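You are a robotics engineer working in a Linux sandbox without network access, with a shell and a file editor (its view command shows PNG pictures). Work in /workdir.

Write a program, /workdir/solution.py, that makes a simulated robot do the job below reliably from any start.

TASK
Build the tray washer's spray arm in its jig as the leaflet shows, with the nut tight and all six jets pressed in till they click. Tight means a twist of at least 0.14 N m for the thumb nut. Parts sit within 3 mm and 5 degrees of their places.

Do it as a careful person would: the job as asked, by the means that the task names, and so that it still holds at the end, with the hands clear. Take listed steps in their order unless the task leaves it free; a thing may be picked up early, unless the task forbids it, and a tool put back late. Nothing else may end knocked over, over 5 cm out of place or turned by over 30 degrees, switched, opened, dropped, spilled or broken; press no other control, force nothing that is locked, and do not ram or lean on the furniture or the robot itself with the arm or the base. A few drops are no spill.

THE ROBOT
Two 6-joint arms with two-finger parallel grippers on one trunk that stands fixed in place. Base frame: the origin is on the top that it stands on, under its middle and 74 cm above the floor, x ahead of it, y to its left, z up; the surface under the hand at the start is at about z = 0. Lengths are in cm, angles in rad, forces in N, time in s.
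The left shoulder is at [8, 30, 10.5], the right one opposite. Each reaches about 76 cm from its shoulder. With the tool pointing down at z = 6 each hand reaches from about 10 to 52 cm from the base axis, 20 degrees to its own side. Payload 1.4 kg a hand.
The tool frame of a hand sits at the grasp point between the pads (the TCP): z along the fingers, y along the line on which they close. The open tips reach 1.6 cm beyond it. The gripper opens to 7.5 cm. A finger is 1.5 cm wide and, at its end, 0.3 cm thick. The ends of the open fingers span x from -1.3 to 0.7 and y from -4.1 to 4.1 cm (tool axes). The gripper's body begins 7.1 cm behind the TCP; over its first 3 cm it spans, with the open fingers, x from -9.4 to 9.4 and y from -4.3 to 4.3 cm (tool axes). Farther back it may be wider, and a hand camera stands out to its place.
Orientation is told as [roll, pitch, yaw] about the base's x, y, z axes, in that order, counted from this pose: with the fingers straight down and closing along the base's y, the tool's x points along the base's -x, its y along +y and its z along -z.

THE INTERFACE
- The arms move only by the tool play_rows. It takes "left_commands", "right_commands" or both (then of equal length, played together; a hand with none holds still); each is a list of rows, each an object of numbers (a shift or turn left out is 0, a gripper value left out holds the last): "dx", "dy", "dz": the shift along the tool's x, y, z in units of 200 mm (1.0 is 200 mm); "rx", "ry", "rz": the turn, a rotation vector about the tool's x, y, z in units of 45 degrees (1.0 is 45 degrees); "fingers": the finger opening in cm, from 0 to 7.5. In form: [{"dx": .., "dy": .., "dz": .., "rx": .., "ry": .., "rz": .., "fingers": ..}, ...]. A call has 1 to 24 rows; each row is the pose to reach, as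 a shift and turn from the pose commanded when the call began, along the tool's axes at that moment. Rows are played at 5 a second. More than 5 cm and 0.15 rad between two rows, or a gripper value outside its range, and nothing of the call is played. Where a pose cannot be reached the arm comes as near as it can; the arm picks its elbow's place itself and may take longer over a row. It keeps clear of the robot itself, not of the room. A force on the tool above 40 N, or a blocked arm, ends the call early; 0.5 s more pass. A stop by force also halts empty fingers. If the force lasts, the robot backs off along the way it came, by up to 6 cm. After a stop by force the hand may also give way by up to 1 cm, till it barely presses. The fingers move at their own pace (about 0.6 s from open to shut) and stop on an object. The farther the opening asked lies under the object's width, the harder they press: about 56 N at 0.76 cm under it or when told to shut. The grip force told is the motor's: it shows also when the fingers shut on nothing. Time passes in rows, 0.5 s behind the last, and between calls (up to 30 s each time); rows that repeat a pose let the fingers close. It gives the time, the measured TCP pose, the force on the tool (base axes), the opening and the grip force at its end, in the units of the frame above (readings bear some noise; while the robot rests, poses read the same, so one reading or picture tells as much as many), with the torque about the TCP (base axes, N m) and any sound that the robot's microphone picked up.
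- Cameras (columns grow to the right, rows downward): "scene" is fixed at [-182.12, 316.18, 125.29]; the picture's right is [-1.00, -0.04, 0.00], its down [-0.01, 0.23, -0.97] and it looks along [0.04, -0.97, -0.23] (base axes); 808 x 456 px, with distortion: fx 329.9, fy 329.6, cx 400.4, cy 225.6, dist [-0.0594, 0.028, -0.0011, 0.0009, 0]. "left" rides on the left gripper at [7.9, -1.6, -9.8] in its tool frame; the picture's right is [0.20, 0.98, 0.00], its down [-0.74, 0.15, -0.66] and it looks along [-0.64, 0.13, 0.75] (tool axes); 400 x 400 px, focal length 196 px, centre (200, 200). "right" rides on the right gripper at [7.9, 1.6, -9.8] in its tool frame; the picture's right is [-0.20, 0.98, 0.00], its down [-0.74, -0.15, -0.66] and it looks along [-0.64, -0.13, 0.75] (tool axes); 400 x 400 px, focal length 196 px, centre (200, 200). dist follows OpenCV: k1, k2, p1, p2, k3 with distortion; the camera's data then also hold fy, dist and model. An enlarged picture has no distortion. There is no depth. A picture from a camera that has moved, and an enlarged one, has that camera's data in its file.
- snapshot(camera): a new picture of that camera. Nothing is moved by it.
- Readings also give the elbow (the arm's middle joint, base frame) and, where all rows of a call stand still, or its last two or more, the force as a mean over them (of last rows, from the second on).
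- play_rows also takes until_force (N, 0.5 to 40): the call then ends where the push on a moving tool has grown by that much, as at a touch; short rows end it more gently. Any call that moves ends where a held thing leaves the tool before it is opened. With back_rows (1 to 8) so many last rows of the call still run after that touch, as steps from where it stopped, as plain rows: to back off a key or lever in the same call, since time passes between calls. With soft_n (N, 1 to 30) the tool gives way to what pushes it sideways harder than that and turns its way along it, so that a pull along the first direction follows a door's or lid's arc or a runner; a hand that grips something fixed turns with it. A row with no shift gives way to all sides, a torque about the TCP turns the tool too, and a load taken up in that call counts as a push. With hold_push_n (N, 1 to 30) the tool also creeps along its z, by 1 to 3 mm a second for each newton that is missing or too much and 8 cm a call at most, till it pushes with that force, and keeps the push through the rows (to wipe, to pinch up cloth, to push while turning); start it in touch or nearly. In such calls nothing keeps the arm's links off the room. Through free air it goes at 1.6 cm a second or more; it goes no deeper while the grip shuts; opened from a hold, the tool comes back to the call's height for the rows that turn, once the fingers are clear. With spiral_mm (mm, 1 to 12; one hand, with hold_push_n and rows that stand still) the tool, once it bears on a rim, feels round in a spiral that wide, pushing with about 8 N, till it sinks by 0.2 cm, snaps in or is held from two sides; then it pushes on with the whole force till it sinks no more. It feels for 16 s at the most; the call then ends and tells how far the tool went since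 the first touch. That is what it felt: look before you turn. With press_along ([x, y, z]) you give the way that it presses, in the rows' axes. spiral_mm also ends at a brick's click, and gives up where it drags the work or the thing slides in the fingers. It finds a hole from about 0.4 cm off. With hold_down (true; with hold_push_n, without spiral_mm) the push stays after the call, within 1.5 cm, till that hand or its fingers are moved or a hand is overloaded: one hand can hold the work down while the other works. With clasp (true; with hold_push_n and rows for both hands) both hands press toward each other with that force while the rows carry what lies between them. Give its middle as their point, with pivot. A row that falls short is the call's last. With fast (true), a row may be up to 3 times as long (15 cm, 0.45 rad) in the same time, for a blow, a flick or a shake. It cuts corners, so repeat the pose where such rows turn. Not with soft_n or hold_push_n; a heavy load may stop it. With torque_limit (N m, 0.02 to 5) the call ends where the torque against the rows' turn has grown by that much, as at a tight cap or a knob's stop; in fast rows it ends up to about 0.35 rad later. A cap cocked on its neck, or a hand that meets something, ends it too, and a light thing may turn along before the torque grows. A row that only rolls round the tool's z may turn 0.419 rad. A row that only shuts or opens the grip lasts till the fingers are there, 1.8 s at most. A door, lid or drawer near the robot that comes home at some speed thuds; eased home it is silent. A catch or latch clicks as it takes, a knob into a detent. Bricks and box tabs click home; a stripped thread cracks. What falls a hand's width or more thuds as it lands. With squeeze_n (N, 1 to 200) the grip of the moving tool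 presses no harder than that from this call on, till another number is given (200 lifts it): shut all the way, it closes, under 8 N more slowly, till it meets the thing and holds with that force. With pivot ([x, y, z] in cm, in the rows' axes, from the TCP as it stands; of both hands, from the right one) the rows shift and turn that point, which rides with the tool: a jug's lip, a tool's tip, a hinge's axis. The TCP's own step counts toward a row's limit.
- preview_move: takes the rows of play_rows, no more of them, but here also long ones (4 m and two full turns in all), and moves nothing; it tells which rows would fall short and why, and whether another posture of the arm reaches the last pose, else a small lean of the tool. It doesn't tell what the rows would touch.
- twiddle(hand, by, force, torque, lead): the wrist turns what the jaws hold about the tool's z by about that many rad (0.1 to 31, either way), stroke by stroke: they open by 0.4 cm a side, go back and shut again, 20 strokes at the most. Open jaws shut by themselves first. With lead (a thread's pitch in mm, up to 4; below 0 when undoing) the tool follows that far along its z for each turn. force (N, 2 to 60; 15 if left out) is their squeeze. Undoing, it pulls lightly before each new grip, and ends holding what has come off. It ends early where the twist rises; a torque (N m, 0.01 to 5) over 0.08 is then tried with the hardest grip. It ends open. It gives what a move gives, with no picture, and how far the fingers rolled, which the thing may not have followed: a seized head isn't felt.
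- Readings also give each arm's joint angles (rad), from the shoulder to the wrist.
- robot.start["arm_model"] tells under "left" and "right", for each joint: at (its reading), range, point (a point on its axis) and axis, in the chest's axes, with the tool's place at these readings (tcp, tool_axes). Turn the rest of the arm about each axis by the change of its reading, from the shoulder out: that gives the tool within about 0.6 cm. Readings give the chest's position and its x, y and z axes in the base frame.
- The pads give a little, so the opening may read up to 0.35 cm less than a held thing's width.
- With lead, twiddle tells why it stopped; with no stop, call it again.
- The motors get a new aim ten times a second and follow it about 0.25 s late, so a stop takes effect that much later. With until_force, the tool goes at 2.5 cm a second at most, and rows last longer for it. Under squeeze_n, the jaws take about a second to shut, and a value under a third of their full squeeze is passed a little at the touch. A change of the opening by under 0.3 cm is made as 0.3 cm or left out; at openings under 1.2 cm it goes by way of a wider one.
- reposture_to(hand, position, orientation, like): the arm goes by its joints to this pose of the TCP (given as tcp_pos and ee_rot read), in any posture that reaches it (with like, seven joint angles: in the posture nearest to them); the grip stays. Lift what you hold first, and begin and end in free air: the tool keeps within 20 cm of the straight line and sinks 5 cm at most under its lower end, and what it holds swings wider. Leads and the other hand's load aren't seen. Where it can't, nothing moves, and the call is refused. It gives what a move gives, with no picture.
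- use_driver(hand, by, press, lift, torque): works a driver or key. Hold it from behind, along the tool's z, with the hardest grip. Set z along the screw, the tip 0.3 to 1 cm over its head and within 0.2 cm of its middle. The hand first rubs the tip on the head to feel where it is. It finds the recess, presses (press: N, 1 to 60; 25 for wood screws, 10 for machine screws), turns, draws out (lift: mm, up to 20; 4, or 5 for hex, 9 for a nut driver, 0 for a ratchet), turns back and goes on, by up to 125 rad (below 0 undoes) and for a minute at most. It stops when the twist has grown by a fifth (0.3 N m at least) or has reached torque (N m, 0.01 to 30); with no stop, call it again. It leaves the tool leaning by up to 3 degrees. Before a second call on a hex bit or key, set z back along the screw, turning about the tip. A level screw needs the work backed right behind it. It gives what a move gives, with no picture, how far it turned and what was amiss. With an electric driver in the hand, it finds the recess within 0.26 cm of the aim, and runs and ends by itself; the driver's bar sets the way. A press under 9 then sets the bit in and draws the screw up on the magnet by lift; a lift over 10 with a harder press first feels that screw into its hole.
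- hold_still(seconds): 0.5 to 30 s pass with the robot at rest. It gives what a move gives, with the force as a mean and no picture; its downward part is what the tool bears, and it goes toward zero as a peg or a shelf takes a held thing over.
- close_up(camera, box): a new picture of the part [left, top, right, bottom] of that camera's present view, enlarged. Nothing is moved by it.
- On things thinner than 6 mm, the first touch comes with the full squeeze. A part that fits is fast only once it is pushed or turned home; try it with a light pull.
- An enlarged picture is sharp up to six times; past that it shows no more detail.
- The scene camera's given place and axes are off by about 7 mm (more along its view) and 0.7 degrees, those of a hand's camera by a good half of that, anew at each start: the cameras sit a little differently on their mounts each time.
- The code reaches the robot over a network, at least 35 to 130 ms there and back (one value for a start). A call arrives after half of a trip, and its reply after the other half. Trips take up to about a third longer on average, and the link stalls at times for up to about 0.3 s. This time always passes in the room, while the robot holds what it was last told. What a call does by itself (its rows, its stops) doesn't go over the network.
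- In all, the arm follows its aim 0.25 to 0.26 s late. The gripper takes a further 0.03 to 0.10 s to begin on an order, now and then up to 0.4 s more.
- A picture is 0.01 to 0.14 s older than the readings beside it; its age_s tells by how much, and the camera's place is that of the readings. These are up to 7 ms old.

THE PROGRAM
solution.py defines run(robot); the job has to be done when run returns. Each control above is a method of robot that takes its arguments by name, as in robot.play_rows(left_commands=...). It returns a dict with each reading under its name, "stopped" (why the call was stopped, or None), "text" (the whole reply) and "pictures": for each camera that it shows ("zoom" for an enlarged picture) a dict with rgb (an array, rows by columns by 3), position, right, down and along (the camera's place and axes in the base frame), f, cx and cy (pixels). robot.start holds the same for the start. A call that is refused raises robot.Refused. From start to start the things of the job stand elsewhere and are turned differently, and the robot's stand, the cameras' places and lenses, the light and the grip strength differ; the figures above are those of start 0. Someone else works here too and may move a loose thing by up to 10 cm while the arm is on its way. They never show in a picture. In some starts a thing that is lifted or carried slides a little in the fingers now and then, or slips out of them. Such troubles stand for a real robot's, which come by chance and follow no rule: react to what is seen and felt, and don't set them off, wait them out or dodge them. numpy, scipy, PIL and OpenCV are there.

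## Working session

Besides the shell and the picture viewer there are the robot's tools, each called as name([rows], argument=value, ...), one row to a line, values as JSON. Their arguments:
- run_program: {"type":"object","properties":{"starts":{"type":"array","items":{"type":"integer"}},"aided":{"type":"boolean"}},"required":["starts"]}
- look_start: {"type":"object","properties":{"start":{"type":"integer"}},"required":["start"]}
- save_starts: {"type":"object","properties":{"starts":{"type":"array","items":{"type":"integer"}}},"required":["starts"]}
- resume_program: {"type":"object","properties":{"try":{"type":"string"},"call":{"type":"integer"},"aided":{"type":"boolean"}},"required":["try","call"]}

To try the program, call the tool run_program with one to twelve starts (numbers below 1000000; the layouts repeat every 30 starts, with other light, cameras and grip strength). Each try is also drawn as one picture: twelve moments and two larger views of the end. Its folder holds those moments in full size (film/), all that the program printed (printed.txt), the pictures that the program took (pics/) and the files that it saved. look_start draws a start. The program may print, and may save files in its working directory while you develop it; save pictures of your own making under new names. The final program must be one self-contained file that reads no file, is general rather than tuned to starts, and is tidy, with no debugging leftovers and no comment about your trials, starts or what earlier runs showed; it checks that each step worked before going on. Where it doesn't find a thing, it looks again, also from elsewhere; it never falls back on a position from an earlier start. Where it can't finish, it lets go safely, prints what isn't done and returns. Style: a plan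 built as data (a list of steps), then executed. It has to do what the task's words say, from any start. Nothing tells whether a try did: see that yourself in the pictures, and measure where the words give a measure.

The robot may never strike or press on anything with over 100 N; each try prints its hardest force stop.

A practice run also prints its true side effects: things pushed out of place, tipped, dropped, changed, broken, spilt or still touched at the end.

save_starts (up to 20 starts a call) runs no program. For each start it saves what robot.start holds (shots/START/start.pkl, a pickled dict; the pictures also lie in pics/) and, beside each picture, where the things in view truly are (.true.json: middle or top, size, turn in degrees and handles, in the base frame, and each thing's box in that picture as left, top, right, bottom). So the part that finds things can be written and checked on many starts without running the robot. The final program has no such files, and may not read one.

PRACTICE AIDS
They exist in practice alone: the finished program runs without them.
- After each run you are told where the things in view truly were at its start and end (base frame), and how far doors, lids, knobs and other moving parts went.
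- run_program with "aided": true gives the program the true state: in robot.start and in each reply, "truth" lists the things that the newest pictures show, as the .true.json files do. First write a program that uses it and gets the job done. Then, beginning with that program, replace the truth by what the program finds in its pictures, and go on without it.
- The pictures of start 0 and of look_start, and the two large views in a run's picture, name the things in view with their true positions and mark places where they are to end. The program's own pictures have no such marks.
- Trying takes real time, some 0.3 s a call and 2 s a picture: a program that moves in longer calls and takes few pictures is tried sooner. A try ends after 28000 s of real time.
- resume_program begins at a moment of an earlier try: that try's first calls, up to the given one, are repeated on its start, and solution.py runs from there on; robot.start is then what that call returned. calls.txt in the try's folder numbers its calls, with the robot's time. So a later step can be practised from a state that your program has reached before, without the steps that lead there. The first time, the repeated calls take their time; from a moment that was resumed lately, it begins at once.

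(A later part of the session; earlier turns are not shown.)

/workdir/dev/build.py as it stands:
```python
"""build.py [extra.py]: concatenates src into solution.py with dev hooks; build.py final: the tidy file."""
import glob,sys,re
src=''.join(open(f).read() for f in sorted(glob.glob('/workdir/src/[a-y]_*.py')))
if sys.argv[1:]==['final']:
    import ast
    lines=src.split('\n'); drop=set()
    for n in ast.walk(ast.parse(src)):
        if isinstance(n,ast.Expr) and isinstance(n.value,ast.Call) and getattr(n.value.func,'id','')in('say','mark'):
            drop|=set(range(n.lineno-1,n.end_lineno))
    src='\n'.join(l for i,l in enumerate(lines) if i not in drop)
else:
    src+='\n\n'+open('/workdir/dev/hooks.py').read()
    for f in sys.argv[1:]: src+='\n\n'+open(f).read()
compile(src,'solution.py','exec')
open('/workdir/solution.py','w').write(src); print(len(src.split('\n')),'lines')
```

```bash
cd /workdir && cat src/b_models.py; cat dev/aimerr.py; cat dev/hops.sh dev/tr.sh
```

```text
# ------------------------------------------------------------------------------------------------
# The things of the job and the gripper
# ------------------------------------------------------------------------------------------------

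LYING = turn(Y * PI / 2)            # takes a body about z to one about x
PLATE, SEAT, TUBE_SIDE, TUBE_END = 1.2, 3.8, 2.6, 18.0
HOLES = {"blue jet": (-10.5, -5.5, 5.5, 10.5), "red jet": (-16.2, 16.2)}
JETS = {"blue jet": dict(tip=0.3, stem=0.44, length=0.9, radius=0.955, body=1.3, cap=0.56),
        "red jet": dict(tip=0.435, stem=0.575, length=1.8, radius=1.1, body=1.3, cap=0.69)}
JET_HEIGHT = 1.8                    # from a jet's shoulder to its top
PLUG, HEAD = 3.3, 1.5               # lengths of a stopper's two parts
TIP = 1.35                          # the fingers' ends on the tool's z
PAD = np.array([-0.05, 0, TIP - 0.55])          # the point of the pads that a grasp aims with


def jet_shape(tip, stem, length, radius, body, cap):
    return Shape([lathe((tip, -length), (stem, 0.19 - length), (stem, 0), (radius, 0),
                        (radius, body), (cap, JET_HEIGHT), corners=24)],
                 [(circle(0.21, z=JET_HEIGHT, corners=12), Z)], blunt=0.75)


def stopper_shape():
    sections = [(0.905, 1.27, -HEAD), (0.905, 1.27, 0), (0.94, 0.955, 0), (0.94, 0.955, PLUG - 0.3),
                (0.79, 0.78, PLUG)]
    body = stack(*[(-h, h, -w, w, z) for h, w, z in sections])
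    return Shape([carry(LYING, body)], [(circle(0.66, x=1.88, z=0.94), Z)])


def tube_shape():
    half = TUBE_SIDE / 2
    holes = [(0, 0.85)] + [(x, JETS[k]["stem"] + 0.035) for k in HOLES for x in HOLES[k]]
    rims = [(circle(r, x=x, z=TUBE_SIDE, corners=24), Z) for x, r in holes]
    for end in (-1, 1):
        bore = block(1.98, 1.98, 0, 1)[0]
        rims.append((carry(shift(end * TUBE_END, 0, half) @ LYING, bore), end * X))
    return Shape([block(2 * TUBE_END, TUBE_SIDE, 0, TUBE_SIDE)], rims, step=0.25,
                 visible=lambda x, y, z: z > 0.2, shiny=True)


def axle_shape(lowest):
    shaft = lathe((0.8, 1.34), (0.8, 5.0), (0.645, 5.3), (0.395, 5.3), (0.395, 6.62), (0.295, 6.8),
                  corners=24)
    return Shape([block(3.54, 3.54, 0, 1.34), shaft], visible=lambda x, y, z: z > lowest, shiny=True)


def jig_shape():
    wall = stack((1.86, 2.45, -1.845, 1.845, PLATE), (1.86, 2.45, -1.845, 1.845, 1.81),
                 (2.11, 2.45, -1.845, 1.845, 2.19))
    seat = stack((12.8, 13.97, -1.37, 1.37, PLATE), (12.8, 13.97, -1.37, 1.37, SEAT - 0.02))
    ear = stack((12.8, 13.97, 1.37, 2.05, PLATE), (12.8, 13.97, 1.37, 2.05, 4.71),
                (12.8, 13.97, 1.775, 2.05, 5.31))
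    end = [seat, ear, ear * [1, -1, 1], block(2.28, 2.35, 0, 0.42, x=15.95)]
    bodies = [block(29.61, 7.87, 0, PLATE)] + [carry(turn(Z * k * PI / 2), wall) for k in range(4)]
    bodies += [carry(turn(Z * k * PI), body) for k in range(2) for body in end]
    return Shape(bodies, step=0.25, visible=lambda x, y, z: z > 0.2)


# Sections of a finger: way back from its end, x of both edges, y of the pad at both, thickness.
FINGER = np.array([(0.0, 0.7, -0.52, 0, 0, 0.285), (2.725, 0.71, -2.83, 0.04, 0.07, 0.77),
                   (5.1, 0.75, -4.97, 0.1, 0.235, 1.73), (7.04, 0.88, -9.3, 0.35, 0.67, 2.4),
                   (8.05, 0.88, -9.3, 0.35, 0.67, 2.4)])


@functools.lru_cache(maxsize=64)
def gripper_shape(gap):
    """Both fingers at an opening."""
    finger = np.array([[(far, pad_far, -back), (near, pad, -back), (near, outer, -back),
                        (far, outer, -back)] for back, near, far, pad, pad_far, outer in FINGER])
    finger += [0, gap / 2, TIP]
    return Shape([finger, finger * [1, -1, 1]], step=0.25, visible=lambda x, y, z: z > -6.3)


def gripper_points(camera):
    """Points on the shut gripper, the way each moves as it opens, and the spare room it needs."""
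    finger = []
    for back in (0, 0.35, 0.8, 1.3, 2, 2.7, 3.5, 4.3, 5.1, 6, 7):
        near, far, pad, _, outer = (np.interp(back, FINGER[:, 0], column) for column in FINGER.T[1:])
        finger += [(x, y, TIP - back) for x in np.linspace(far, near, 3 + int(back))
                   for y in (pad, outer)]
    finger = np.array(finger)
    palm = [(x, y, z) for x in np.linspace(-9.4, 1.3, 7) for y in np.linspace(-5.6, 5.6, 7)
            for z in (-6.6, -10.0) if z > -7 or abs(y) > 5 or abs(x + 4.05) > 5]
    lens = carry(camera, list(itertools.product((-1.4, 0, 1.4), (-1.4, 0, 1.4), (-2.2, 0.3))))
    rest = np.vstack([palm, circle(4, -4.4, 0, -13, 12), lens])
    points = np.vstack([finger, finger * [1, -1, 1], rest])
    opening = np.repeat([Y / 2, -Y / 2, 0 * Y], [len(finger), len(finger), len(rest)], axis=0)
    return points, opening, 0.03 * (TIP - points[:, 2])


PALM = Shape([stack((-9.4, 1.3, -5.6, 5.6, -11.0), (-9.4, 1.3, -5.6, 5.6, -6.6))], step=1.0)
SITE = Shape([block(43, 8.6, -1, 9)], step=4.0)     # the room that the work in the jig takes

SHAPES = {
    "jig": jig_shape(),
    "tube": tube_shape(),
    "axle": axle_shape(0.2),
    "ring": Shape([lathe((1.64, 0), (1.7, 0.06), (1.7, 1.14), (1.64, 1.2))],
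                  [(circle(0.85, z=1.2), Z)]),
    "nut": Shape([lathe((0.87, 0), (0.87, 0.53), (1.52, 0.53), (1.52, 1.52), (1.45, 1.6))],
                 [(circle(0.437, z=1.6, corners=16), Z)]),
    "stopper": stopper_shape(),
    "holder": Shape([block(15.2, 10, 0, 2.4)], step=0.4),
    "leaflet": Shape([stack((-9.65, 9.65, -21, 21, 0), (5.3, 5.9, -21, 21, 26.5))], step=1.0,
                     visible=lambda x, y, z: x < -9.5 + 0.565 * z),
    "pole": Shape([lathe((5.8, 0), (5.8, 4.5), corners=16), lathe((4.5, 4.5), (4.5, 45), corners=8)],
                  step=1.0),
    "foot": Shape([block(7.6, 20.4, 0, 2.1), lathe((4.6, 2.1), (4.6, 15), corners=8)], step=1.0),
    **{kind: jet_shape(**size) for kind, size in JETS.items()},
}
FITTED = {"axle": axle_shape(1.4)}  # shapes of which less shows once they are in their seat
COLOURS = {"axle": "yellow", "stopper": "yellow", "blue jet": "blue", "red jet": "red",
           "ring": "white", "nut": "black"}
COUNTS = {"axle": 1, "ring": 1, "nut": 1, "stopper": 2, "blue jet": 4, "red jet": 2}
ROUND = ("ring", "nut", *JETS)      # the same at any turn about their z


def toppled(kind, rotation):
    """The pose of a thing that lies on the table, turned so, with its middle over the origin."""
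    x, y, _ = carry(rotation, SHAPES[kind].middle)
    return shift(-x, -y, -carry(rotation, SHAPES[kind].corners)[:, 2].min()) @ rotation


# The ways in which a thing can lie: first the usual one, then those that a fall may leave it in.
RESTS = {kind: [np.eye(4)] for kind in SHAPES}
RESTS["stopper"] = [shift(z=0.94)]
RESTS.update({kind: [shift(-0.6, 0, size["radius"]) @ LYING] for kind, size in JETS.items()})
for _kind, _turns in {
        "axle": [turn(Y * 1.83)], "ring": [LYING], "nut": [LYING, turn(Y * PI)],
        "stopper": [turn(Y * 0.1) @ turn(X * PI / 2), turn(Y * 0.1) @ turn(-X * PI / 2),
                    turn(X * PI), inv(LYING)],
        **{kind: [turn(Y * PI)] for kind in JETS}}.items():
    RESTS[_kind] += [toppled(_kind, rotation) for rotation in _turns]


def spot_at(x, y, yaw, z=0.0):
    return shift(x, y, z) @ turn(Z * yaw)


def off_rest(kind, place):
    """The least turn that makes a thing lie in its usual way."""
    up, usual = place[2, :3], RESTS[kind][0][2, :3]
    if kind in ROUND:
        return abs(np.arccos(np.clip(up[2], -1, 1)) - np.arccos(usual[2]))
    return np.arccos(np.clip(up @ usual, -1, 1))
"""aimerr.py RUNPREFIX STEP: error of (held part - axle) after each picture of the first line-up, in the jig's axes"""
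exec(open('/workdir/dev/replay.py').read())
step=sys.argv[2]; name={'3':'ring','4':'tube','5':'nut'}[step]
for d in sorted(glob.glob('/workdir/runs/%s_start*'%sys.argv[1])):
    run=os.path.basename(d); L=[l.split() for l in open(d+'/log.txt') if 'MARK' in l]
    m=[int(b[0]) for a,b in zip(L,L[1:]) if a[2]=='STEP' and a[3]==step and b[2]=='aimed']
    if not m: continue
    T={int(l.split()[0]):eval(l[l.index('['):]) for l in open(d+'/truth.txt')}; out=[]
    _m=Scene.measure
    def meas(self,p,t,*a,**k):
        r=_m(self,p,t,*a,**k); n=_R[0].n; held=[x for x in self.things if x.hand and x.kind==name]
        if held and n in T:
            tr={k:[np.array(x[1]) for x in T[n] if k in x[0]] for k in(name,'axle')}
            if tr[name] and tr['axle'] and norm((tr[name][0]-tr['axle'][0])[:2])<3:
                Rj=self.one('jig').pose[:3,:3]; sg=np.sign(Rj[:,0]@held[0].hand.pose[:3,0]); Rj=Rj*[sg,sg,1]; e=Rj.T@((held[0].middle-self.one('axle').middle)-(tr[name][0]-tr['axle'][0]))
                if out and out[-1][0]==n: out.pop()
                out.append((n,e,held[0]))
        return r
    Scene.measure=meas; _R=[None]; _F=Fake.__init__
    def fi(s,*a): _F(s,*a); _R[0]=s
    Fake.__init__=fi
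    replay(run,m[0]); Scene.measure=_m; Fake.__init__=_F
    if out:
        g=out[-1][2].grasp.tool; print(run[4:],out[-1][2].hand.name[0],'x%.1f lean%.1f'%(carry(g,PAD)[0],np.arcsin(g[2,0])),' '.join('%.1f,%.1f,%.1f|'%tuple(o[1]) for o in out).replace('0.','.').replace('-.0','.0'))
#!/bin/bash
for d in /workdir/runs/$1_start*; do awk -v r=$(basename $d) '/MARK STEP/{s=$5" "$6" "$7" "$8} /MARK aimed/{if(h)printf "%s %d %s: %d; ",r,n,ps,h; h=0;n=$1;ps=s} /# hop/{h++} END{if(h)printf "%s %d %s: %d; ",r,n,ps,h}' $d/log.txt; done; echo
#!/bin/bash
# tr.sh RUNPREFIX : troubles of all runs
for d in $(ls -d /workdir/runs/$1_start* | sort -t t -k3 -n); do echo "== $(basename $d) hops $(grep -c '# hop' $d/log.txt) picks $(grep -c '# grip' $d/log.txt)"; grep -E "TROUBLE|REPLY [^N]|thud" $d/log.txt | sed -E "s/ # TROUBLE//; s/Trouble\(//; s/\)$//" | awk '{n=$1; $1=""; if($0==p){c++}else{if(p!="")print f p (c>1?" x"c:""); p=$0; f=n; c=1}} END{if(p!="")print f p (c>1?" x"c:"")}' | grep -v -i "torque" | cut -c1-130 | head -${2:-12}; done
```

```bash
cd /workdir && cat src/d_pictures.py; SRC=src_v3 timeout 500 python dev/aimerr.py 034 3
```

```text
# ------------------------------------------------------------------------------------------------
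# Pictures, and fitting shapes to their edges
# ------------------------------------------------------------------------------------------------

def belongs(tones, colour):
    """How far tones (log brightness, log red to green, log blue to green) are of a colour."""
    red, blue = tones[..., 1], tones[..., 2]
    if colour == "red":
        return ramp(red, 0.3, 0.6) * ramp(blue + 0.5 * red, -0.1, 0.2)
    if colour == "blue":
        return ramp(blue, 0.18, 0.36)
    if colour == "yellow":
        return ramp(-blue - 0.5 * abs(red), 0.15, 0.4)
    return ramp(red, -0.24, -0.12)


def sample(image, pixels):
    pixels = pixels.astype(np.float32)
    flat = pixels.reshape(len(pixels), -1, 2)
    found = cv2.remap(image, flat, None, cv2.INTER_LINEAR, borderMode=cv2.BORDER_REPLICATE)
    return found.reshape(pixels.shape[:-1] + image.shape[2:])


class Picture:
    """A picture of a hand's camera, with the arm's state at that moment."""

    def __init__(self, arm, data):
        self.arm, self.joints, self.gap, self.play = arm, arm.joints, arm.gap, arm.play
        self.rgb, self.f = np.ascontiguousarray(data["rgb"]), data["f"]
        self.centre, self.size = np.array([data["cx"], data["cy"]]) - 0.5, len(self.rgb)
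        self.levels, self.enlarged = {}, self.f > 0.6 * self.size

    @property
    def camera(self):
        return self.arm.pose_at(self.joints, self.play) @ self.arm.mount.value

    def tones(self, level):
        if level not in self.levels:
            logs = np.log(cv2.GaussianBlur(self.rgb.astype(np.float32), (0, 0), 0.65 * level) + 8)
            red, green, blue = cv2.split(logs)
            tones = cv2.merge([(red + green + blue) / 3, red - green, blue - green])
            self.levels[level] = tones - self.arm.cast
        return self.levels[level]

    def table_tones(self):
        tones = self.tones(2)[:self.size // 2].reshape(-1, 3)
        table = (tones[:, 1] < -0.15) & (abs(tones[:, 2]) < 0.2)
        return np.median(tones[table] if table.any() else tones, axis=0)

    def shows(self, colour):
        """For each pixel, how far it is of a colour."""
        share = belongs(self.tones(1), colour)
        if colour in ("white", "black"):
            brighter = self.tones(1)[..., 0] - self.table_tones()[0]
            share = share * ramp(brighter if colour == "white" else -brighter, 0.2, 0.45)
            for other in ("red", "blue", "yellow"):
                share = share * (1 - belongs(self.tones(1), other))
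        return share

    def project(self, points):
        """Pixels of points in the camera's frame."""
        return points[..., :2] / np.maximum(points[..., 2:], 0.5) * self.f + self.centre

    def rays(self, pixels):
        return np.c_[(pixels - self.centre) / self.f, np.ones(len(pixels))]

    def ground(self, pixel, height):
        """The point at this height that a pixel shows."""
        camera = self.camera
        ray = camera[:3, :3] @ self.rays(pixel[None])[0]
        return camera[:3, 3] + ray * (height - camera[2, 3]) / min(ray[2], -0.05)

    def inside(self, pixels, margin=0):
        return (pixels.min(-1) >= margin) & (pixels.max(-1) <= self.size - 1 - margin)

    def gripper(self):
        """The gripper's shapes with their poses in the camera's frame."""
        T = inv(self.arm.mount.value)
        return [(gripper_shape(self.gap), T), (PALM, T)]

    def cover(self, shapes, grow=0):
        """The pixels that these (shape, pose in the camera's frame) cover."""
        mask = np.zeros((self.size, self.size), np.uint8)
        for shape, T in shapes:
            for solid in shape.solids:
                corners = carry(T, solid)
                if corners[:, 2].max() > 1:
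                    hull = cv2.convexHull(np.round(self.project(corners)).astype(np.int32))
                    cv2.fillConvexPoly(mask, hull, 1)
        return cv2.dilate(mask, np.ones((2 * grow + 1,) * 2)) > 0

    def best_overlap(self, signs, shape, T, reach):
        """The greatest sum of signs under a shape's outline, and the shift that gives it."""
        cover, reach = self.cover([(shape, T)]).astype(np.uint8), int(reach) + 1
        x, y, width, height = cv2.boundingRect(cover)
        if width == 0:
            return 0.0, np.zeros(2)
        window = np.pad(signs, reach)[y:y + height + 2 * reach, x:x + width + 2 * reach]
        sums = cv2.matchTemplate(window, cover[y:y + height, x:x + width].astype(np.float32),
                                 cv2.TM_CCORR)
        _, best, _, step = cv2.minMaxLoc(sums)
        return best, np.array(step, float) - reach

    def room(self):
        """The pixels that show the room and not the gripper."""
        mask = ~self.cover(self.gripper(), 5)
        mask[max(0, int(self.centre[1] + 0.53 * self.f)):] = False
        return mask


class Edges:
    """The edges of a shape that should show in a picture, at one pose in the camera's frame."""

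    def __init__(self, picture, shape, colour, T, blockers):
        self.picture, self.colour = picture, colour
        index, outline = shape.seen_from(inv(T)[:3, 3])
        points = carry(T, shape.points[index])
        keep = picture.inside(picture.project(points), 3) & (points[:, 2] > 2)
        for other, place in blockers:
            back = inv(place)
            keep[keep] = ~other.hides(carry(back, points[keep]), back[:3, 3], 0.06)
        self.index, self.outline, self.points = index[keep], outline[keep], points[keep]
        self.place(shape, T)

    def place(self, shape, T):
        picture, index, R = self.picture, self.index, T[:3, :3]
        points = self.points = carry(T, shape.points[index])
        self.pixels, self.scale = picture.project(points), picture.f / points[:, 2]
        slope = np.concatenate([np.tile(np.eye(2), (len(index), 1, 1)),
                                -points[:, :2, None] / points[:, 2:, None]], axis=2)
        slope = self.scale[:, None, None] * slope @ R
        along = (slope @ shape.tangents[index, :, None])[..., 0]
        normals = unit(along[:, ::-1] * [-1, 1])
        out = np.sum(normals * (slope @ shape.outward[index, :, None])[..., 0], axis=1)
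        self.normals = normals * np.where(out < 0, -1, 1)[:, None]
        self.lengths = shape.lengths[index] * norm(along, axis=1)
        self.motion = np.concatenate([slope, np.cross(shape.points[index, None], slope)], axis=2)
        self.slopes = (self.normals[:, None] @ self.motion)[:, 0]
        self.weights = np.minimum(self.lengths / 8, 1) * np.where(self.outline, 1, 0.6)

    def fitness(self, level, pixels, inner, outer, some=slice(None)):
        """How well the tones on both sides of some pixels suit the shape's colour."""
        fitness = belongs(inner, self.colour)
        if self.colour in ("red", "blue", "yellow"):
            inward = (-0.2 * self.scale[:, None] * self.normals)[some, None]
            deeper = belongs(sample(self.picture.tones(level), pixels + inward), self.colour)
            fitness = np.maximum(fitness, deeper) * (1 - 0.85 * belongs(outer, self.colour))
        return np.where(self.outline[some, None], 0.15 + 0.85 * fitness, 0.7)

    def sweep(self, doubt):
        """Tries poses along the three main ways of the doubt; gives the best step, its level of
        detail, and steps along the other ways that matter."""
        root = np.linalg.cholesky(doubt + 1e-10 * np.eye(6))
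        moves = self.slopes @ root
        spread, ways = np.linalg.eigh(moves.T * self.weights @ moves / self.weights.sum())
        spread, ways = np.sqrt(abs(spread[::-1])), ways[:, ::-1]
        for level in (1, 2, 4, 8):
            counts = np.round(2.5 * spread[:3] / level)
            if np.prod(2 * counts + 1) < 2500 and spread[3] < 2 * level:
                break
        counts = np.minimum(counts, (20, 15, 3))
        grid = np.array(list(itertools.product(*[np.arange(-n, n + 1) for n in counts])))
        grid = grid * np.maximum(level / spread[:3], 2.5 / (counts + 1))
        steps = grid @ (root @ ways[:, :3]).T
        some = slice(None, None, 1 + len(self.index) // 130)
        pixels = self.pixels[some, None] + steps @ self.motion[some].transpose(0, 2, 1)
        across = 1.3 * level * self.normals[some, None]
        inner, outer = (sample(self.picture.tones(level), pixels + s * across) for s in (-1, 1))
        strength = np.tanh(norm(inner - outer, axis=-1) / 0.3)
        strength *= self.fitness(level, pixels, inner, outer, some)
        weights = self.weights[some] / self.weights[some].sum()
        scores = weights @ strength - 0.008 * np.sum(grid ** 2, axis=1)
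        return steps[scores.argmax()], level, 1.6 * (root @ ways).T[2:][spread[2:] > 0.8]

    def search(self, level, reach=4):
        """For each point, the way along its normal to the likeliest edge, and a weight."""
        steps = np.arange(-reach - 2, reach + 3)
        line = self.pixels[:, None] + level * steps[:, None] * self.normals[:, None]
        aside = 1.5 * level * self.normals[:, None, ::-1] * [-1, 1]
        tones = sum(sample(self.picture.tones(level), line + s * aside) for s in (-1, 0, 1)) / 3
        change = norm(tones[:, 2:] - tones[:, :-2], axis=-1)
        before, here, after = change[:, :-2], change[:, 1:-1], change[:, 2:]
        strength = np.tanh(here / 0.2) * (here >= before) * (here > after) * (here > 0.035)
        strength *= self.fitness(level, line[:, 2:-2], tones[:, :-4], tones[:, 4:])
        best = (strength * np.exp(-1.2 * (steps[2:-2] / reach) ** 2)).argmax(1)
        before, here, after, strength = (a[np.arange(len(best)), best]
                                         for a in (before, here, after, strength))
        between_pixels = 0.5 * (before - after) / np.minimum(before - 2 * here + after, -1e-6)
        return level * (best - reach + np.clip(between_pixels, -0.5, 0.5)), strength


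class Fit:
    """A shape fitted to a picture, starting from a pose in the camera's frame and its covariance.

    quality is the share of the expected edges that was found, evidence their length in pixels."""

    def __init__(self, picture, shape, colour, prior, doubt, blockers, start=np.zeros(6)):
        self.pose, self.quality, self.evidence, self.strain = prior @ nudge(start), 0.0, 0.0, 0.0
        edges = Edges(picture, shape, colour, self.pose, blockers)
        self.expected = edges.lengths.sum()
        if self.expected < 30:
            return
        step, first, self.untried = edges.sweep(doubt)
        self.pose = self.pose @ nudge(step)
        stiffness = inv(doubt + 1e-10 * np.eye(6))
        for level in [k for k in (8, 4, 2) if k <= max(first, 2)] + [1, 1]:
            edges = Edges(picture, shape, colour, self.pose, blockers)
            if edges.lengths.sum() < 30:
                return
            for reach in (4, 3):
                ways, strength = edges.search(level, reach)
                J, step, astray = edges.slopes, np.zeros(6), six(inv(prior) @ self.pose)
                for width in (4, 2, 1.2):
                    misses = ways - J @ step
                    weights = strength * edges.weights / (0.5 * level) ** 2
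                    weights = weights / (1 + (misses / (width * level)) ** 2) ** 2
                    self.information = J.T * weights @ J
                    step = np.linalg.solve(self.information + stiffness,
                                           J.T @ (weights * ways) - stiffness @ astray)
                self.pose = self.pose @ nudge(step)
                edges.place(shape, self.pose)
        misses = ways - J @ step
        self.pull = J.T @ (weights * misses)
        found = ramp(strength, 0.1, 0.4) / (1 + (misses / (0.8 + 0.02 * edges.scale)) ** 4)
        self.quality = found @ edges.weights / edges.weights.sum()
        self.evidence = found @ edges.lengths
        self.strain = (astray + step) @ stiffness @ (astray + step)
        self.size = norm(edges.points.std(0))
        self.sight = inv(self.pose) @ np.r_[edges.points.mean(0), 1], inv(self.pose)[:3, 3]

    @classmethod
    def best(cls, *problem):
        """The best of the fits that start from the prior and from poses round it."""
        fits = [cls(*problem)]
        if fits[0].quality:
            fits += [cls(*problem, sign * step) for step in fits[0].untried for sign in (-1, 1)]
        return max(fits, key=lambda fit: fit.quality - 0.001 * fit.strain)

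    def residuals(self):
        """A function of the true pose that is zero if the fit is right, with the model's errors
        allowed for."""
        middle, eye = self.sight[0][:3], self.sight[1]
        ray = (middle - eye) * 0.02 / (1.5 + self.size)
        floor = np.diag([0.015 ** 2] * 3 + [(0.001 + 0.01 / self.size) ** 2] * 3)
        floor[:3, :3] += np.outer(ray, ray)
        lever = np.eye(6)
        lever[:3, 3:] = np.cross(np.eye(3), middle)
        soften = inv(np.eye(6) + self.information @ lever @ floor @ lever.T)
        values, vectors = np.linalg.eigh(soften @ self.information)
        values = np.sqrt(np.maximum(values, 1e-6))
        aim, back = vectors.T @ soften @ self.pull / values, inv(self.pose)
        return lambda T: values * (vectors.T @ six(back @ T)) - aim
start11 l x0.0 lean-0.2 .1,.0,-.1| .0,.0,.0| .1,.1,.1| .2,.2,.2| .1,.1,.1| .2,.2,.2| .2,.2,.2|
start13 r x0.0 lean-0.2 .1,.2,-.1| .1,.1,.0| .0,.1,.0| .0,.0,.0| .0,.1,.0| .0,.0,.0| .0,.1,.0|
start14 r x0.0 lean-0.2 .0,.2,-.1| .0,.0,-.1| -.1,.0,.0| .0,.0,.0| -.1,.0,.0| .0,.0,.0|
start15 l x0.0 lean-0.2 -.1,-.1,.0| -.1,.0,.0| -.1,.0,.0| -.1,.1,.1| .0,.0,.1| .0,.2,.2|
start16 r x0.0 lean-0.2 .2,.0,.0| .1,-.1,.0| .1,-.1,.0| .1,-.1,.1| .0,-.1,.1| .1,-.1,.1|
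start17 r x0.0 lean0.2 .0,.2,.1| .1,.0,-.1| .1,.1,-.1| .1,.0,.1| .2,.0,.2| .0,.0,.3|
start18 r x0.0 lean0.2 .1,-.1,.0| .0,.0,-.2| -.1,.0,-.1| .0,.0,.0| .0,.0,.0| -.1,.0,.0|
start19 r x0.0 lean-0.4 -.1,.2,.0| .0,.0,.1| .0,-.1,.1| .0,-.2,.2| .0,-.3,.2| .0,-.2,.2|
start3 l x0.0 lean-0.0 .2,.0,.0| .0,.0,.0| .0,.1,.0| .1,.0,.1| .1,.0,.0| .1,.0,.0| .1,.0,.0|
start4 r x0.0 lean-0.2 .1,.1,.0| .0,.0,.0| .0,.1,.1| .0,.1,.1| .0,.1,.2| .1,.2,.2|
start7 r x0.0 lean-0.2 .1,.0,-.1| .0,.0,.0| .0,-.1,.0| .1,-.1,.1| .0,-.1,.1| .1,-.1,.1| .1,-.1,.1|
start9 l x-0.0 lean-0.2 .3,-.8,.1| .1,.0,.0| .1,.0,.0| .2,-.2,-.1| .1,-.1,.1| .1,.0,.1| .1,.0,.2| .1,.0,.1| .1,.0,.1|
```

```bash
cd /workdir && cat dev/replay.py dev/lib.py dev/lib2.py dev/hooks.py
```

```text
exec(open('/workdir/dev/lib2.py').read())
import ast
class Halt(BaseException): pass
class Fake:
    class Refused(Exception): pass
    def __init__(s,run,at,upto):
        d='/workdir/runs/%s/'%run; s.n,s.upto,s.R=at,upto,{}
        files=sorted((f for f in glob.glob(d+'pics/*.png') if not os.path.basename(f).startswith('000')),key=lambda f:int(os.path.basename(f).split('_')[0]))
        for l in open(d+'replies.txt'):
            n,c=l.split()[:2]; s.R[int(n)]=(c,l,files.pop(0) if c in('snapshot','close_up') else None)
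    def __getattr__(s,control):
        def f(**kw):
            s.n+=1
            if s.n>s.upto: raise Halt
            if s.n not in s.R: raise s.Refused('x')
            c,l,file=s.R[s.n]
            if c!=control: print('DIVERGED at',s.n,c,control); raise Halt
            text=l[l.index('} ')+2:].replace(' | ','\n'); r=dict(text=text,stopped=next((x for x in text.split('\n') if x.startswith('stopped')),None))
            for x in text.split('\n'):
                k,_,v=x.partition(': ')
                try: r[k]=ast.literal_eval(v.strip())
                except Exception: pass
            if file:
                J=json.load(open(file[:-3]+'json')); J['rgb']=cv2.imread(file)[:,:,::-1]; r['pictures']={'zoom':J,kw['camera']:J}
            return r
        return f
Body.call=_call; mark=lambda *a:0
FITS=[]
_Fit=Fit.__init__
def replay(run,upto,keep=lambda n:False):
    """runs the program on the recorded replies from the last step's start up to a call; FITS gets (call,picture,thing,problem,fit)"""
    m=[(int(l.split()[0]),int(l.split()[3])) for l in open('/workdir/runs/%s/log.txt'%run) if 'MARK STEP' in l and int(l.split()[0])<upto][-1]
    B=state(run,m[0]); B.robot=R=Fake(run,m[0],upto)
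    for t in B.scene.things: t.__dict__.setdefault('angle',0.)
    def fit(self,picture,thing):
        f=_fit(self,picture,thing)
        if keep(R.n) and f.expected>=30:
            rel,es=self.relation(picture,thing); T=rel()
            FITS.append((R.n,picture,thing,(picture,thing.shape,COLOURS.get(thing.kind),T,2*self.belief.doubt(rel,es)+np.diag(np.repeat([0.04,0.004],3)**2),self.blockers(picture,thing.shape,T,[thing])),f))
        return f
    Scene.fit=fit
    try: execute(B,PLAN[m[1]:])
    except Halt: pass
    Scene.fit=_fit
    return B
def show(F,sc=1):
    n,p,t,pr,f=F; d=six(inv(pr[3])@f.pose); print(n,t.kind,'q %.2f strain %.1f'%(f.quality,f.strain),'step',d[:3],np.degrees(d[3:]),'sd',np.sqrt(np.diag(pr[4]))*np.repeat([1,57],3))
    return [draw(p,[(pr[1],T,pr[5])],sc) for T in (pr[3],f.pose)]
import pickle,time,glob,sys,os,json
for f in sorted(glob.glob('/workdir/'+os.environ.get('SRC','src')+'/[a-y]_*.py')): exec(compile(open(f).read(),f,'exec'))
say=print if os.environ.get("V") else lambda *a:0
np.set_printoptions(precision=2,suppress=True,linewidth=200)
def draw(p,items,sc=1,gamma=.75):
    im=cv2.resize((255*(p.rgb/255.)**gamma).astype(np.uint8),None,fx=sc,fy=sc,interpolation=cv2.INTER_CUBIC)
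    for S,T,bl in items:
        e=Edges(p,S,None,T,bl)
        for u in e.pixels: cv2.circle(im,tuple(np.round((u+0.5)*sc-0.5).astype(int)),0 if sc==1 else 1,(0,255,0),-1)
    return im
def save(ims,cols=1,f='/tmp/m.png',size=None):
    ims=[cv2.resize(i,(size,size*i.shape[0]//i.shape[1]),interpolation=cv2.INTER_AREA) if size else i for i in ims]
    while len(ims)%cols: ims.append(0*ims[0])
    cv2.imwrite(f,np.vstack([np.hstack(ims[i:i+cols]) for i in range(0,len(ims),cols)])[:,:,::-1])
def load(run):
    log=pickle.load(open(run+'/log.pkl','rb')); st=log[0][2]; B=Scene(st); A={a.name:a for a in B.arms}
    P=[Picture(A[h],st['pictures'][h]) for h in A]; Zs=[]; truth={}
    for n,kw,r in log:
        if 'left_tcp_pos' in r:
            for a in A.values(): a.note(r)
        for t in r.get('truth',[]): truth[(t['name'],tuple(t['centre']))]=t
        if n in('snapshot','close_up'): (P if n=='snapshot' else Zs).append(Picture(A[kw['camera']],list(r['pictures'].values())[0]))
    return B,A,P,Zs,list(truth.values())

NAMES={'spray tube':'tube','end stopper':'stopper','thumb nut':'nut','jet holder':'holder','bearing ring':'ring'}
def compare(S,truth):
    out=[]; used=set()
    for t in truth:
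        k=NAMES.get(t['name'],t['name']); k='axle' if 'axle' in k else k; c=S.every(k)
        if not c: out.append('MISSING %s %s'%(k,t['centre'])); continue
        b=min(c,key=lambda x:norm(x.middle-t['centre'])); d=b.middle-t['centre']
        if norm(d)>4: out.append('MISSING %s %s'%(k,t['centre'])); continue
        used.add(b); ax=b.pose[:3,2] if 'jet' in k else -b.pose[:3,0] if k=='stopper' else b.pose[:3,1] if k=='leaflet' else b.pose[:3,0]
        per={'tube':180,'holder':180,'leaflet':180,'axle':90}.get(k,360); e=(np.degrees(np.arctan2(ax[1],ax[0]))-t['yaw']+per/2)%per-per/2
        out.append('%s %.1f,%.1f,%.1f%s'%(k[:4],*d,'' if k in('ring','nut') else '/%.0f'%e))
    out+=['EXTRA %s %s'%(x.kind,x.middle) for x in S.things if x not in used and x.kind not in('jig','pole','foot')]
    return '; '.join(out)
exec(open('/workdir/dev/lib.py').read())
_s=say
exec(compile(open('/workdir/dev/hooks.py').read(),'hooks','exec'))
say=_s; Scene.fit=_fit; _D['robot']=None
_U.find_class=lambda s,m,n: globals()[n] if m.startswith('<') or m=='__main__' else pickle.Unpickler.find_class(s,m,n)
def state(run,call): return _U(open('/workdir/runs/%s/state/%d.pkl'%(run,call),'rb')).load()
import re
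def pictures(run,B,first=1):
    """call number -> Picture, rebuilt from replies.txt and pics/ (play state is tracked by fresh readings)"""
    d='/workdir/runs/%s/'%run; A={a.name:a for a in B.arms}; out={}
    files=sorted((f for f in glob.glob(d+'pics/*.png') if not os.path.basename(f).startswith('000')),key=lambda f:int(os.path.basename(f).split('_')[0]))
    play={h:0. for h in A}; j0={}; gap={}; jt={}
    for l in open(d+'replies.txt'):
        n,c=l.split()[:2]
        if 'left_tcp_pos' in l:
            for h in A:
                q=eval(re.search(h+r'_joint angles: (\[.*?\])',l).group(1))[0]; play[h]=np.clip(play[h]-q+j0.get(h,q),-Arm.PLAY,Arm.PLAY); j0[h]=q
                g=lambda k: eval(re.search(h+'_'+k+r': (\[.*?\])',l).group(1)); r,p_,y=g('ee_rot'); jt[h]=A[h].chain.inverse(pose(g('tcp_pos'))@turn(Z*y)@turn(Y*p_)@turn(X*r)@turn(Y*PI)); co=np.array(g('joint angles'))[Chain.USED]
                if not abs(jt[h]-co).max()<.03: jt[h]=co
                gap[h]=float(re.search(h+r'_finger_gap: (\S+)',l).group(1))
        if c in('snapshot','close_up'):
            h=re.search(r"'camera': '(\w+)'",l).group(1); f=files.pop(0); J=json.load(open(f[:-3]+'json'))
            J['rgb']=cv2.imread(f)[:,:,::-1]; p=Picture(A[h],J); p.play=play[h]; p.gap=gap[h]; p.joints=jt[h]; p.told=camera_pose(J); out[int(n)]=p
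    return out
def old(run,call):
    B=state(run,call); B.scene.__dict__.setdefault('fallen',set())
    for t in B.scene.things: t.__dict__.setdefault('in_the_way',False)
    return B
def last_state(run,upto=99999): return max(n for n in (int(os.path.basename(f)[:-4]) for f in glob.glob('/workdir/runs/%s/state/*.pkl'%run)) if n<=upto)
import os,pickle,time,sys,traceback
np.set_printoptions(precision=2,suppress=True,linewidth=220)
_D=dict(calls=0,clock=0.0,fits=0,t0=time.time())
def say(*a):
    with open('log.txt','a') as f: print('%d'%_D['calls'],*[('%.2f'%x if isinstance(x,float) else x) for x in a],file=f)
_call=Body.call
def _logged(self,control,**kw):
    _D['calls']+=1
    r=_call(self,control,**kw); _D['clock']=r.get('clock',_D['clock'])
    if r.get('stopped') or 'heard' in r['text']: say('REPLY',r.get('stopped'),[l for l in r['text'].split('\n') if l.startswith('heard')])
    if r.get('truth'):
        _D['truth']=r['truth']
        with open('truth.txt','a') as f: print(_D['calls'],[[v for k,v in t.items() if k!='size'] for t in r['truth']],file=f)
    for h in ('left','right'):
        if h+'_commands' in kw:
            with open('moves.pkl','ab') as f: pickle.dump((_D['calls'],h,kw[h+'_commands'][-1],{k:r.get(k) for k in [h+'_'+x for x in ('tcp_pos','ee_rot','force','ft_torque','joint angles')]+['stopped']},len(kw)),f)
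    with open('replies.txt','a') as f: print(_D['calls'],control,{k:(len(v) if 'commands' in k else v) for k,v in kw.items()},r['text'].replace('\n',' | '),file=f)
    return r
Body.call=_logged
def _draw(p,items):
    im=(255*(p.rgb/255.)**.75).astype(np.uint8)
    for S,T,bl,col in items:
        for u in Edges(p,S,None,T,bl).pixels: cv2.circle(im,tuple(np.round(u).astype(int)),1 if p.f>300 else 0,col,-1)
    return im
_fit=Scene.fit
def _shown(self,picture,thing):
    f=_fit(self,picture,thing)
    if _D.get('live') and f.expected>=30:
        T=self.relation(picture,thing)[0](); d=six(inv(T)@f.pose)
        say('   fit',thing.kind,'q %.2f ev %.0f/%.0f strain %.1f'%(f.quality,f.evidence,f.expected,getattr(f,'strain',-1)),np.r_[thing.pose[:3,:3]@d[:3],np.degrees(thing.pose[:3,:3]@d[3:])])
        os.makedirs('fits',exist_ok=True)
        if not hasattr(picture,'items'): picture.items=[]; picture.no=_D['calls']
        picture.items.append((thing.shape,f.pose,self.blockers(picture,thing.shape,T,[thing]),(0,255,0) if f.quality>.5 else (255,0,255)))
        cv2.imwrite('fits/%04d.jpg'%picture.no,_draw(picture,picture.items)[:,:,::-1])
    return f
Scene.fit=_shown
class _P(pickle.Pickler):
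    def persistent_id(s,o):
        if isinstance(o,Shape): return next((k for k in SHAPES if SHAPES[k] is o),None)
        if o is _D['robot']: return 'robot'
        if isinstance(o,type) and o.__name__ in globals() and globals()[o.__name__] is o and o.__module__.startswith('<'): return 'class:'+o.__name__
class _U(pickle.Unpickler):
    def persistent_load(s,k): return _D.get('robot') if k=='robot' else globals()[k[6:]] if k.startswith('class:') else SHAPES[k]
def mark(name,step=None):
    if step: name='STEP %d %s'%(len(PLAN)-_D.get('plan',len(PLAN))+name,step.words)
    say('MARK',name,'clock %.0f real %.0f'%(_D['clock'],time.time()-_D['t0']),'cpu %.0f'%time.process_time())
    os.makedirs('state',exist_ok=True); B=_D['body']
    for a in B.arms: a.view.levels={}; a.view.__dict__.pop('items',None)
    with open('state/%d.pkl'%_D['calls'],'wb') as f: _P(f).dump(B)
def restore(robot,run,call):
    _D.update(robot=robot,calls=call,live=True)
    B=_D['body']=_U(open('/workdir/runs/%s/state/%d.pkl'%(run,call),'rb')).load(); return B
_init=Body.__init__
def _keep(self,robot):
    _D.update(robot=robot,body=self); _init(self,robot)
Body.__init__=_keep
_survey=Body.first_survey
def _survey2(self):
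    _D['live']=False; _survey(self); _D['live']=True
Body.first_survey=_survey2
def resume(robot,run,call,step):
    B=restore(robot,run,call); _D['plan']=len(PLAN)-step; execute(B,PLAN[step:])
```

```bash
cd /workdir && python dev/build.py && grep -n "MARK" runs/034_start13/log.txt | head -14 && awk '/MARK STEP 4/{p=1} /MARK STEP 5/{p=0} p' runs/034_start13/log.txt | cut -c1-170 | tail -62
```

```text
2417 lines
1:0 MARK STEP 0 find the jig and the parts clock 0 real 0 cpu 1
32:56 MARK STEP 1 clear the jig clock 55 real 120 cpu 14
73:102 MARK STEP 2 set the axle into the jig's pocket clock 139 real 194 cpu 21
113:134 MARK aimed clock 179 real 239 cpu 27
125:146 MARK STEP 3 put the bearing ring over the axle clock 192 real 253 cpu 27
172:179 MARK aimed clock 238 real 309 cpu 33
193:199 MARK STEP 4 lay the spray tube over the axle clock 259 real 333 cpu 33
225:233 MARK aimed clock 290 real 369 cpu 35
271:289 MARK STEP 5 put the thumb nut on clock 348 real 440 cpu 35
324:329 MARK aimed clock 398 real 492 cpu 39
334:339 MARK STEP 6 tighten the thumb nut clock 408 real 505 cpu 39
386:458 MARK STEP 7 push an end stopper in clock 665 real 773 cpu 42
430:495 MARK aimed clock 704 real 820 cpu 46
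457:521 MARK STEP 8 push an end stopper in clock 732 real 861 cpu 46
224    fit jig q 0.84 ev 390/510 strain 0.9 [0.02 0.05 0.05 0.09 0.04 0.2 ]
224    fit tube q 0.80 ev 790/1035 strain 0.1 [ 0.    0.01 -0.01  0.01 -0.26 -0.01]
224    fit tube q 0.77 ev 758/996 strain 0.8 [ 0.06  0.13 -0.12 -0.49 -0.58 -0.2 ]
224 # miss 0.06
227    fit jig q 0.83 ev 369/493 strain 0.5 [0.02 0.02 0.04 0.03 0.02 0.17]
227    fit tube q 0.80 ev 792/1037 strain 0.1 [ 0.    0.01 -0.01  0.03 -0.2  -0.  ]
227    fit tube q 0.78 ev 765/1086 strain 0.7 [ 0.05  0.13 -0.12 -0.5  -0.28 -0.2 ]
227 # miss 0.09
230    fit jig q 0.83 ev 412/503 strain 0.4 [ 0.   -0.    0.05  0.01  0.05  0.05]
230    fit tube q 0.80 ev 778/1023 strain 0.1 [ 0.    0.   -0.    0.01 -0.2   0.01]
230    fit tube q 0.78 ev 771/1057 strain 0.7 [ 0.05  0.12 -0.12 -0.55 -0.27 -0.19]
230 # miss 0.05
233    fit jig q 0.84 ev 372/464 strain 0.6 [ 0.03 -0.    0.04 -0.01  0.02  0.15]
233    fit tube q 0.80 ev 779/1020 strain 0.1 [ 0.01  0.01 -0.01  0.03 -0.16  0.  ]
233    fit tube q 0.77 ev 756/981 strain 0.7 [ 0.04  0.13 -0.11 -0.49 -0.15 -0.2 ]
233 # miss 0.06
233 MARK aimed clock 290 real 369 cpu 35
234 #  touch left 4.13 lag 0.00 [ 0.04  0.02 -0.01 -0.   -0.   -0.  ] [ 0.8  1.1 -0.1]
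235 #  touch left 4.08 lag 0.24 [-0.08 -0.03  0.02  0.   -0.    0.  ] [-0.8 -0.7 -0.7]
236 #  touch left 3.74 lag 0.20 [-0.02  0.08  0.01 -0.    0.    0.  ] [-0.1  0.  -0.2]
237 #  touch left 3.44 lag 0.21 [-0.01  0.07  0.    0.    0.    0.  ] [0.2 1.3 0.5]
238 #  touch left 3.05 lag 0.12 [ 0.05 -0.01 -0.01 -0.    0.   -0.  ] [ 0.1  0.7 -1.3]
239 #  touch left 2.82 lag 0.18 [ 0.   -0.08 -0.    0.   -0.   -0.  ] [2.3 1.  0.5]
240 #  touch left 2.76 lag 0.42 [ 0.   -0.08 -0.    0.    0.   -0.  ] [ 1.5 -0.3  1.6]
241 #  touch left 2.73 lag 0.70 [-0.01 -0.06  0.    0.   -0.    0.  ] [-1.8 -2.8  0.6]
242 #  touch left 2.72 lag 0.99 [-0.02 -0.05  0.    0.01 -0.    0.  ] [1.2 0.6 5.5]
243 # hop [-0.2   0.09 -0.  ]
247 #  touch left 3.10 lag 0.15 [-0.03 -0.05  0.01  0.    0.   -0.  ] [ 0.4  1.1 -1.3]
248 #  touch left 2.81 lag 0.16 [ 0.04 -0.06 -0.01  0.   -0.    0.  ] [0.1 0.5 0.7]
249 #  touch left 2.80 lag 0.45 [ 0.02 -0.06 -0.01  0.01 -0.    0.  ] [ 0.2 -0.3  0.8]
250 #  touch left 2.77 lag 0.72 [ 0.02 -0.07 -0.01  0.01 -0.   -0.  ] [-0.1 -0.6  2.4]
251 #  touch left 2.75 lag 1.00 [-0.   -0.06 -0.    0.01 -0.    0.  ] [-1.8 -2.4  4. ]
252 #  touch left 2.74 lag 1.29 [-0.01 -0.06  0.    0.01 -0.   -0.  ] [-0.6 -2.5  5. ]
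253 # hop [-0.02  0.22 -0.  ]
257 #  touch left 3.06 lag 0.14 [-0.02 -0.06  0.   -0.    0.    0.  ] [ 1.6 -0.2 -0.6]
258 #  touch left 2.82 lag 0.20 [ 0.    0.04 -0.   -0.01  0.    0.  ] [1.9 0.9 0.9]
259 #  touch left 2.78 lag 0.47 [ 0.01  0.07 -0.    0.01 -0.01 -0.  ] [1.  0.  2.2]
260 #  touch left 2.77 lag 0.75 [ 0.02  0.04 -0.    0.   -0.   -0.  ] [-2.5 -1.4  2. ]
261 #  touch left 2.76 lag 1.04 [ 0.    0.04  0.    0.   -0.   -0.  ] [-1.  -1.4  3.9]
262 #  touch left 2.75 lag 1.33 [ 0.    0.04  0.    0.   -0.   -0.  ] [-1.3 -0.8  6.7]
263 # hop [0.18 0.13 0.  ]
267 #  touch left 3.16 lag 0.24 [-0.03 -0.07  0.01  0.   -0.   -0.  ] [ 1.7 -0.5 -1.1]
268 #  touch left 2.84 lag 0.22 [ 0.03  0.02 -0.01  0.   -0.    0.  ] [2.2 0.5 3.2]
269 #  touch left 2.84 lag 0.52 [ 0.03  0.02 -0.    0.   -0.    0.  ] [1.3 1.  2.9]
270 #  touch left 2.82 lag 0.80 [ 0.02  0.02 -0.    0.    0.   -0.  ] [-2.1 -3.   1.3]
271 #  touch left 2.81 lag 1.09 [-0.02  0.03  0.    0.    0.   -0.  ] [1.7 0.6 4.7]
272 #  touch left 2.77 lag 1.35 [-0.01  0.03  0.   -0.   -0.01  0.  ] [1.6 0.9 7.8]
273 # hop [ 0.2  -0.09  0.  ]
276 #  touch left 3.09 lag 0.18 [-0.08 -0.12  0.01  0.   -0.   -0.  ] [ 1.7  1.8 -0.9]
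277 #  touch left 2.78 lag 0.17 [ 0.06  0.03 -0.01 -0.    0.   -0.  ] [ 4.1  1.8 -1.1]
278 #  touch left 2.71 lag 0.40 [ 0.04  0.03 -0.01 -0.   -0.   -0.  ] [-0.9 -0.5  0.8]
279 #  touch left 2.43 lag 0.42 [ 0.07  0.07 -0.01 -0.    0.    0.  ] [-0.5 -1.3 -0.6]
280 #  touch left 1.99 lag 0.27 [ 0.05  0.06 -0.01  0.    0.    0.  ] [ 0.4 -0.9 -0.6]
281 #  touch left 1.51 lag 0.40 [ 0.01  0.08 -0.    0.   -0.    0.  ] [-0.1 -1.   0.4]
282 #  touch left 0.87 lag 0.36 [ 0.02  0.12 -0.   -0.    0.    0.  ] [1.  0.3 0. ]
283 #  touch left 0.38 lag 0.47 [-0.01  0.09  0.   -0.    0.    0.  ] [0.5 0.3 1.9]
284 #  touch left 0.19 lag 0.88 [ 0.03  0.09 -0.01  0.01  0.01  0.  ] [0.8 0.9 4.9]
285 #  touch left 0.14 lag 1.43 [-0.01  0.14  0.    0.01 -0.   -0.  ] [0.9 2.  8.6]
289    fit jig q 0.90 ev 724/785 strain 2.6 [ 0.09  0.18 -0.03  0.18  0.16  0.1 ]
289    fit axle q 0.69 ev 47/126 strain 1.1 [ 0.02 -0.05 -0.05  0.07  0.04 -0.  ]
289    fit tube q 0.78 ev 781/1059 strain 1.4 [ 0.    0.06  0.1  -0.39 -0.58  0.15]
289 # seated [ 0.03  0.01  0.12 -0.01  0.01  0.  ]
```

```bash
cd /workdir && SRC=src_v3 timeout 550 python dev/aimerr.py 034 4; bash dev/hops.sh 034
```

```text
start11 l x0.0 lean0.2 .2,-.1,.1| .2,.0,.2| .1,.0,.2| .0,.0,.1| .0,.0,.1|
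start13 r x-2.5 lean-0.2 .2,.0,.2| .2,-.1,.1| .2,-.1,.1| .3,-.1,.1| .2,.0,.1| .2,.0,.0|
start14 l x2.5 lean-0.4 -.2,-.3,.0| -.1,-.2,-.2| -.1,-.1,-.2| -.1,-.1,-.2| -.1,-.1,-.3| -.1,-.1,-.3|
start15 r x0.0 lean-0.4 .1,.1,.3| .2,.2,.1| .2,.1,.1| .2,.1,.1| .2,.1,.1| .2,.1,.0|
start16 l x0.0 lean-0.4 .2,-.2,.1| .3,.0,.0| .3,.0,.1| .2,-.1,.1| .3,-.1,.1|
start17 l x0.0 lean-0.4 .1,-.3,.0| .2,-.1,-.1| .2,-.1,.0| .2,-.1,-.1| .2,-.1,-.1|
start18 r x-2.5 lean-0.2 .1,.1,.1| .1,.1,.0| .2,.1,-.1| .1,.2,-.1| .1,.1,.0|
start19 l x2.5 lean-0.2 .0,-.2,.0| -.1,-.1,.0| .0,.0,.1| .1,-.1,.1| .0,-.1,.1| .1,.0,.1| .1,-.1,.1| .1,.0,.1|
start3 l x0.0 lean0.4 .2,-.1,.0| .0,-.1,-.2| -.4,-.1,.6| -.2,.0,1.2| -.2,-.1,1.3| -.2,.0,1.5|
start4 r x0.0 lean-0.4 .1,.0,.1| .2,.1,.1| .2,.0,.1| .2,.0,.0| .2,.0,.0| .2,.0,.0| .1,.0,-.1|
start7 l x0.0 lean-0.4 .0,-.1,-.1| .0,-.1,-.2| .0,-.1,-.2| .0,-.1,-.2| .0,-.1,-.1| .0,-.1,-.1|
start9 l x0.0 lean0.2 .2,.1,.0| .0,.0,-.2| .0,.1,-.3| .0,.1,-.2| .0,.0,-.3| -.1,.0,-.4|
034_start13 233 lay the spray tube: 4; 034_start14 254 put the thumb nut: 1; 034_start16 261 lay the spray tube: 6; 034_start19 214 put the bearing ring: 3; 034_start3 240 lay the spray tube: 6; 034_start3 357 lay the spray tube: 3; 034_start4 133 put the bearing ring: 2; 034_start4 210 lay the spray tube: 1; 034_start9 507 push an end stopper: 5; 
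```

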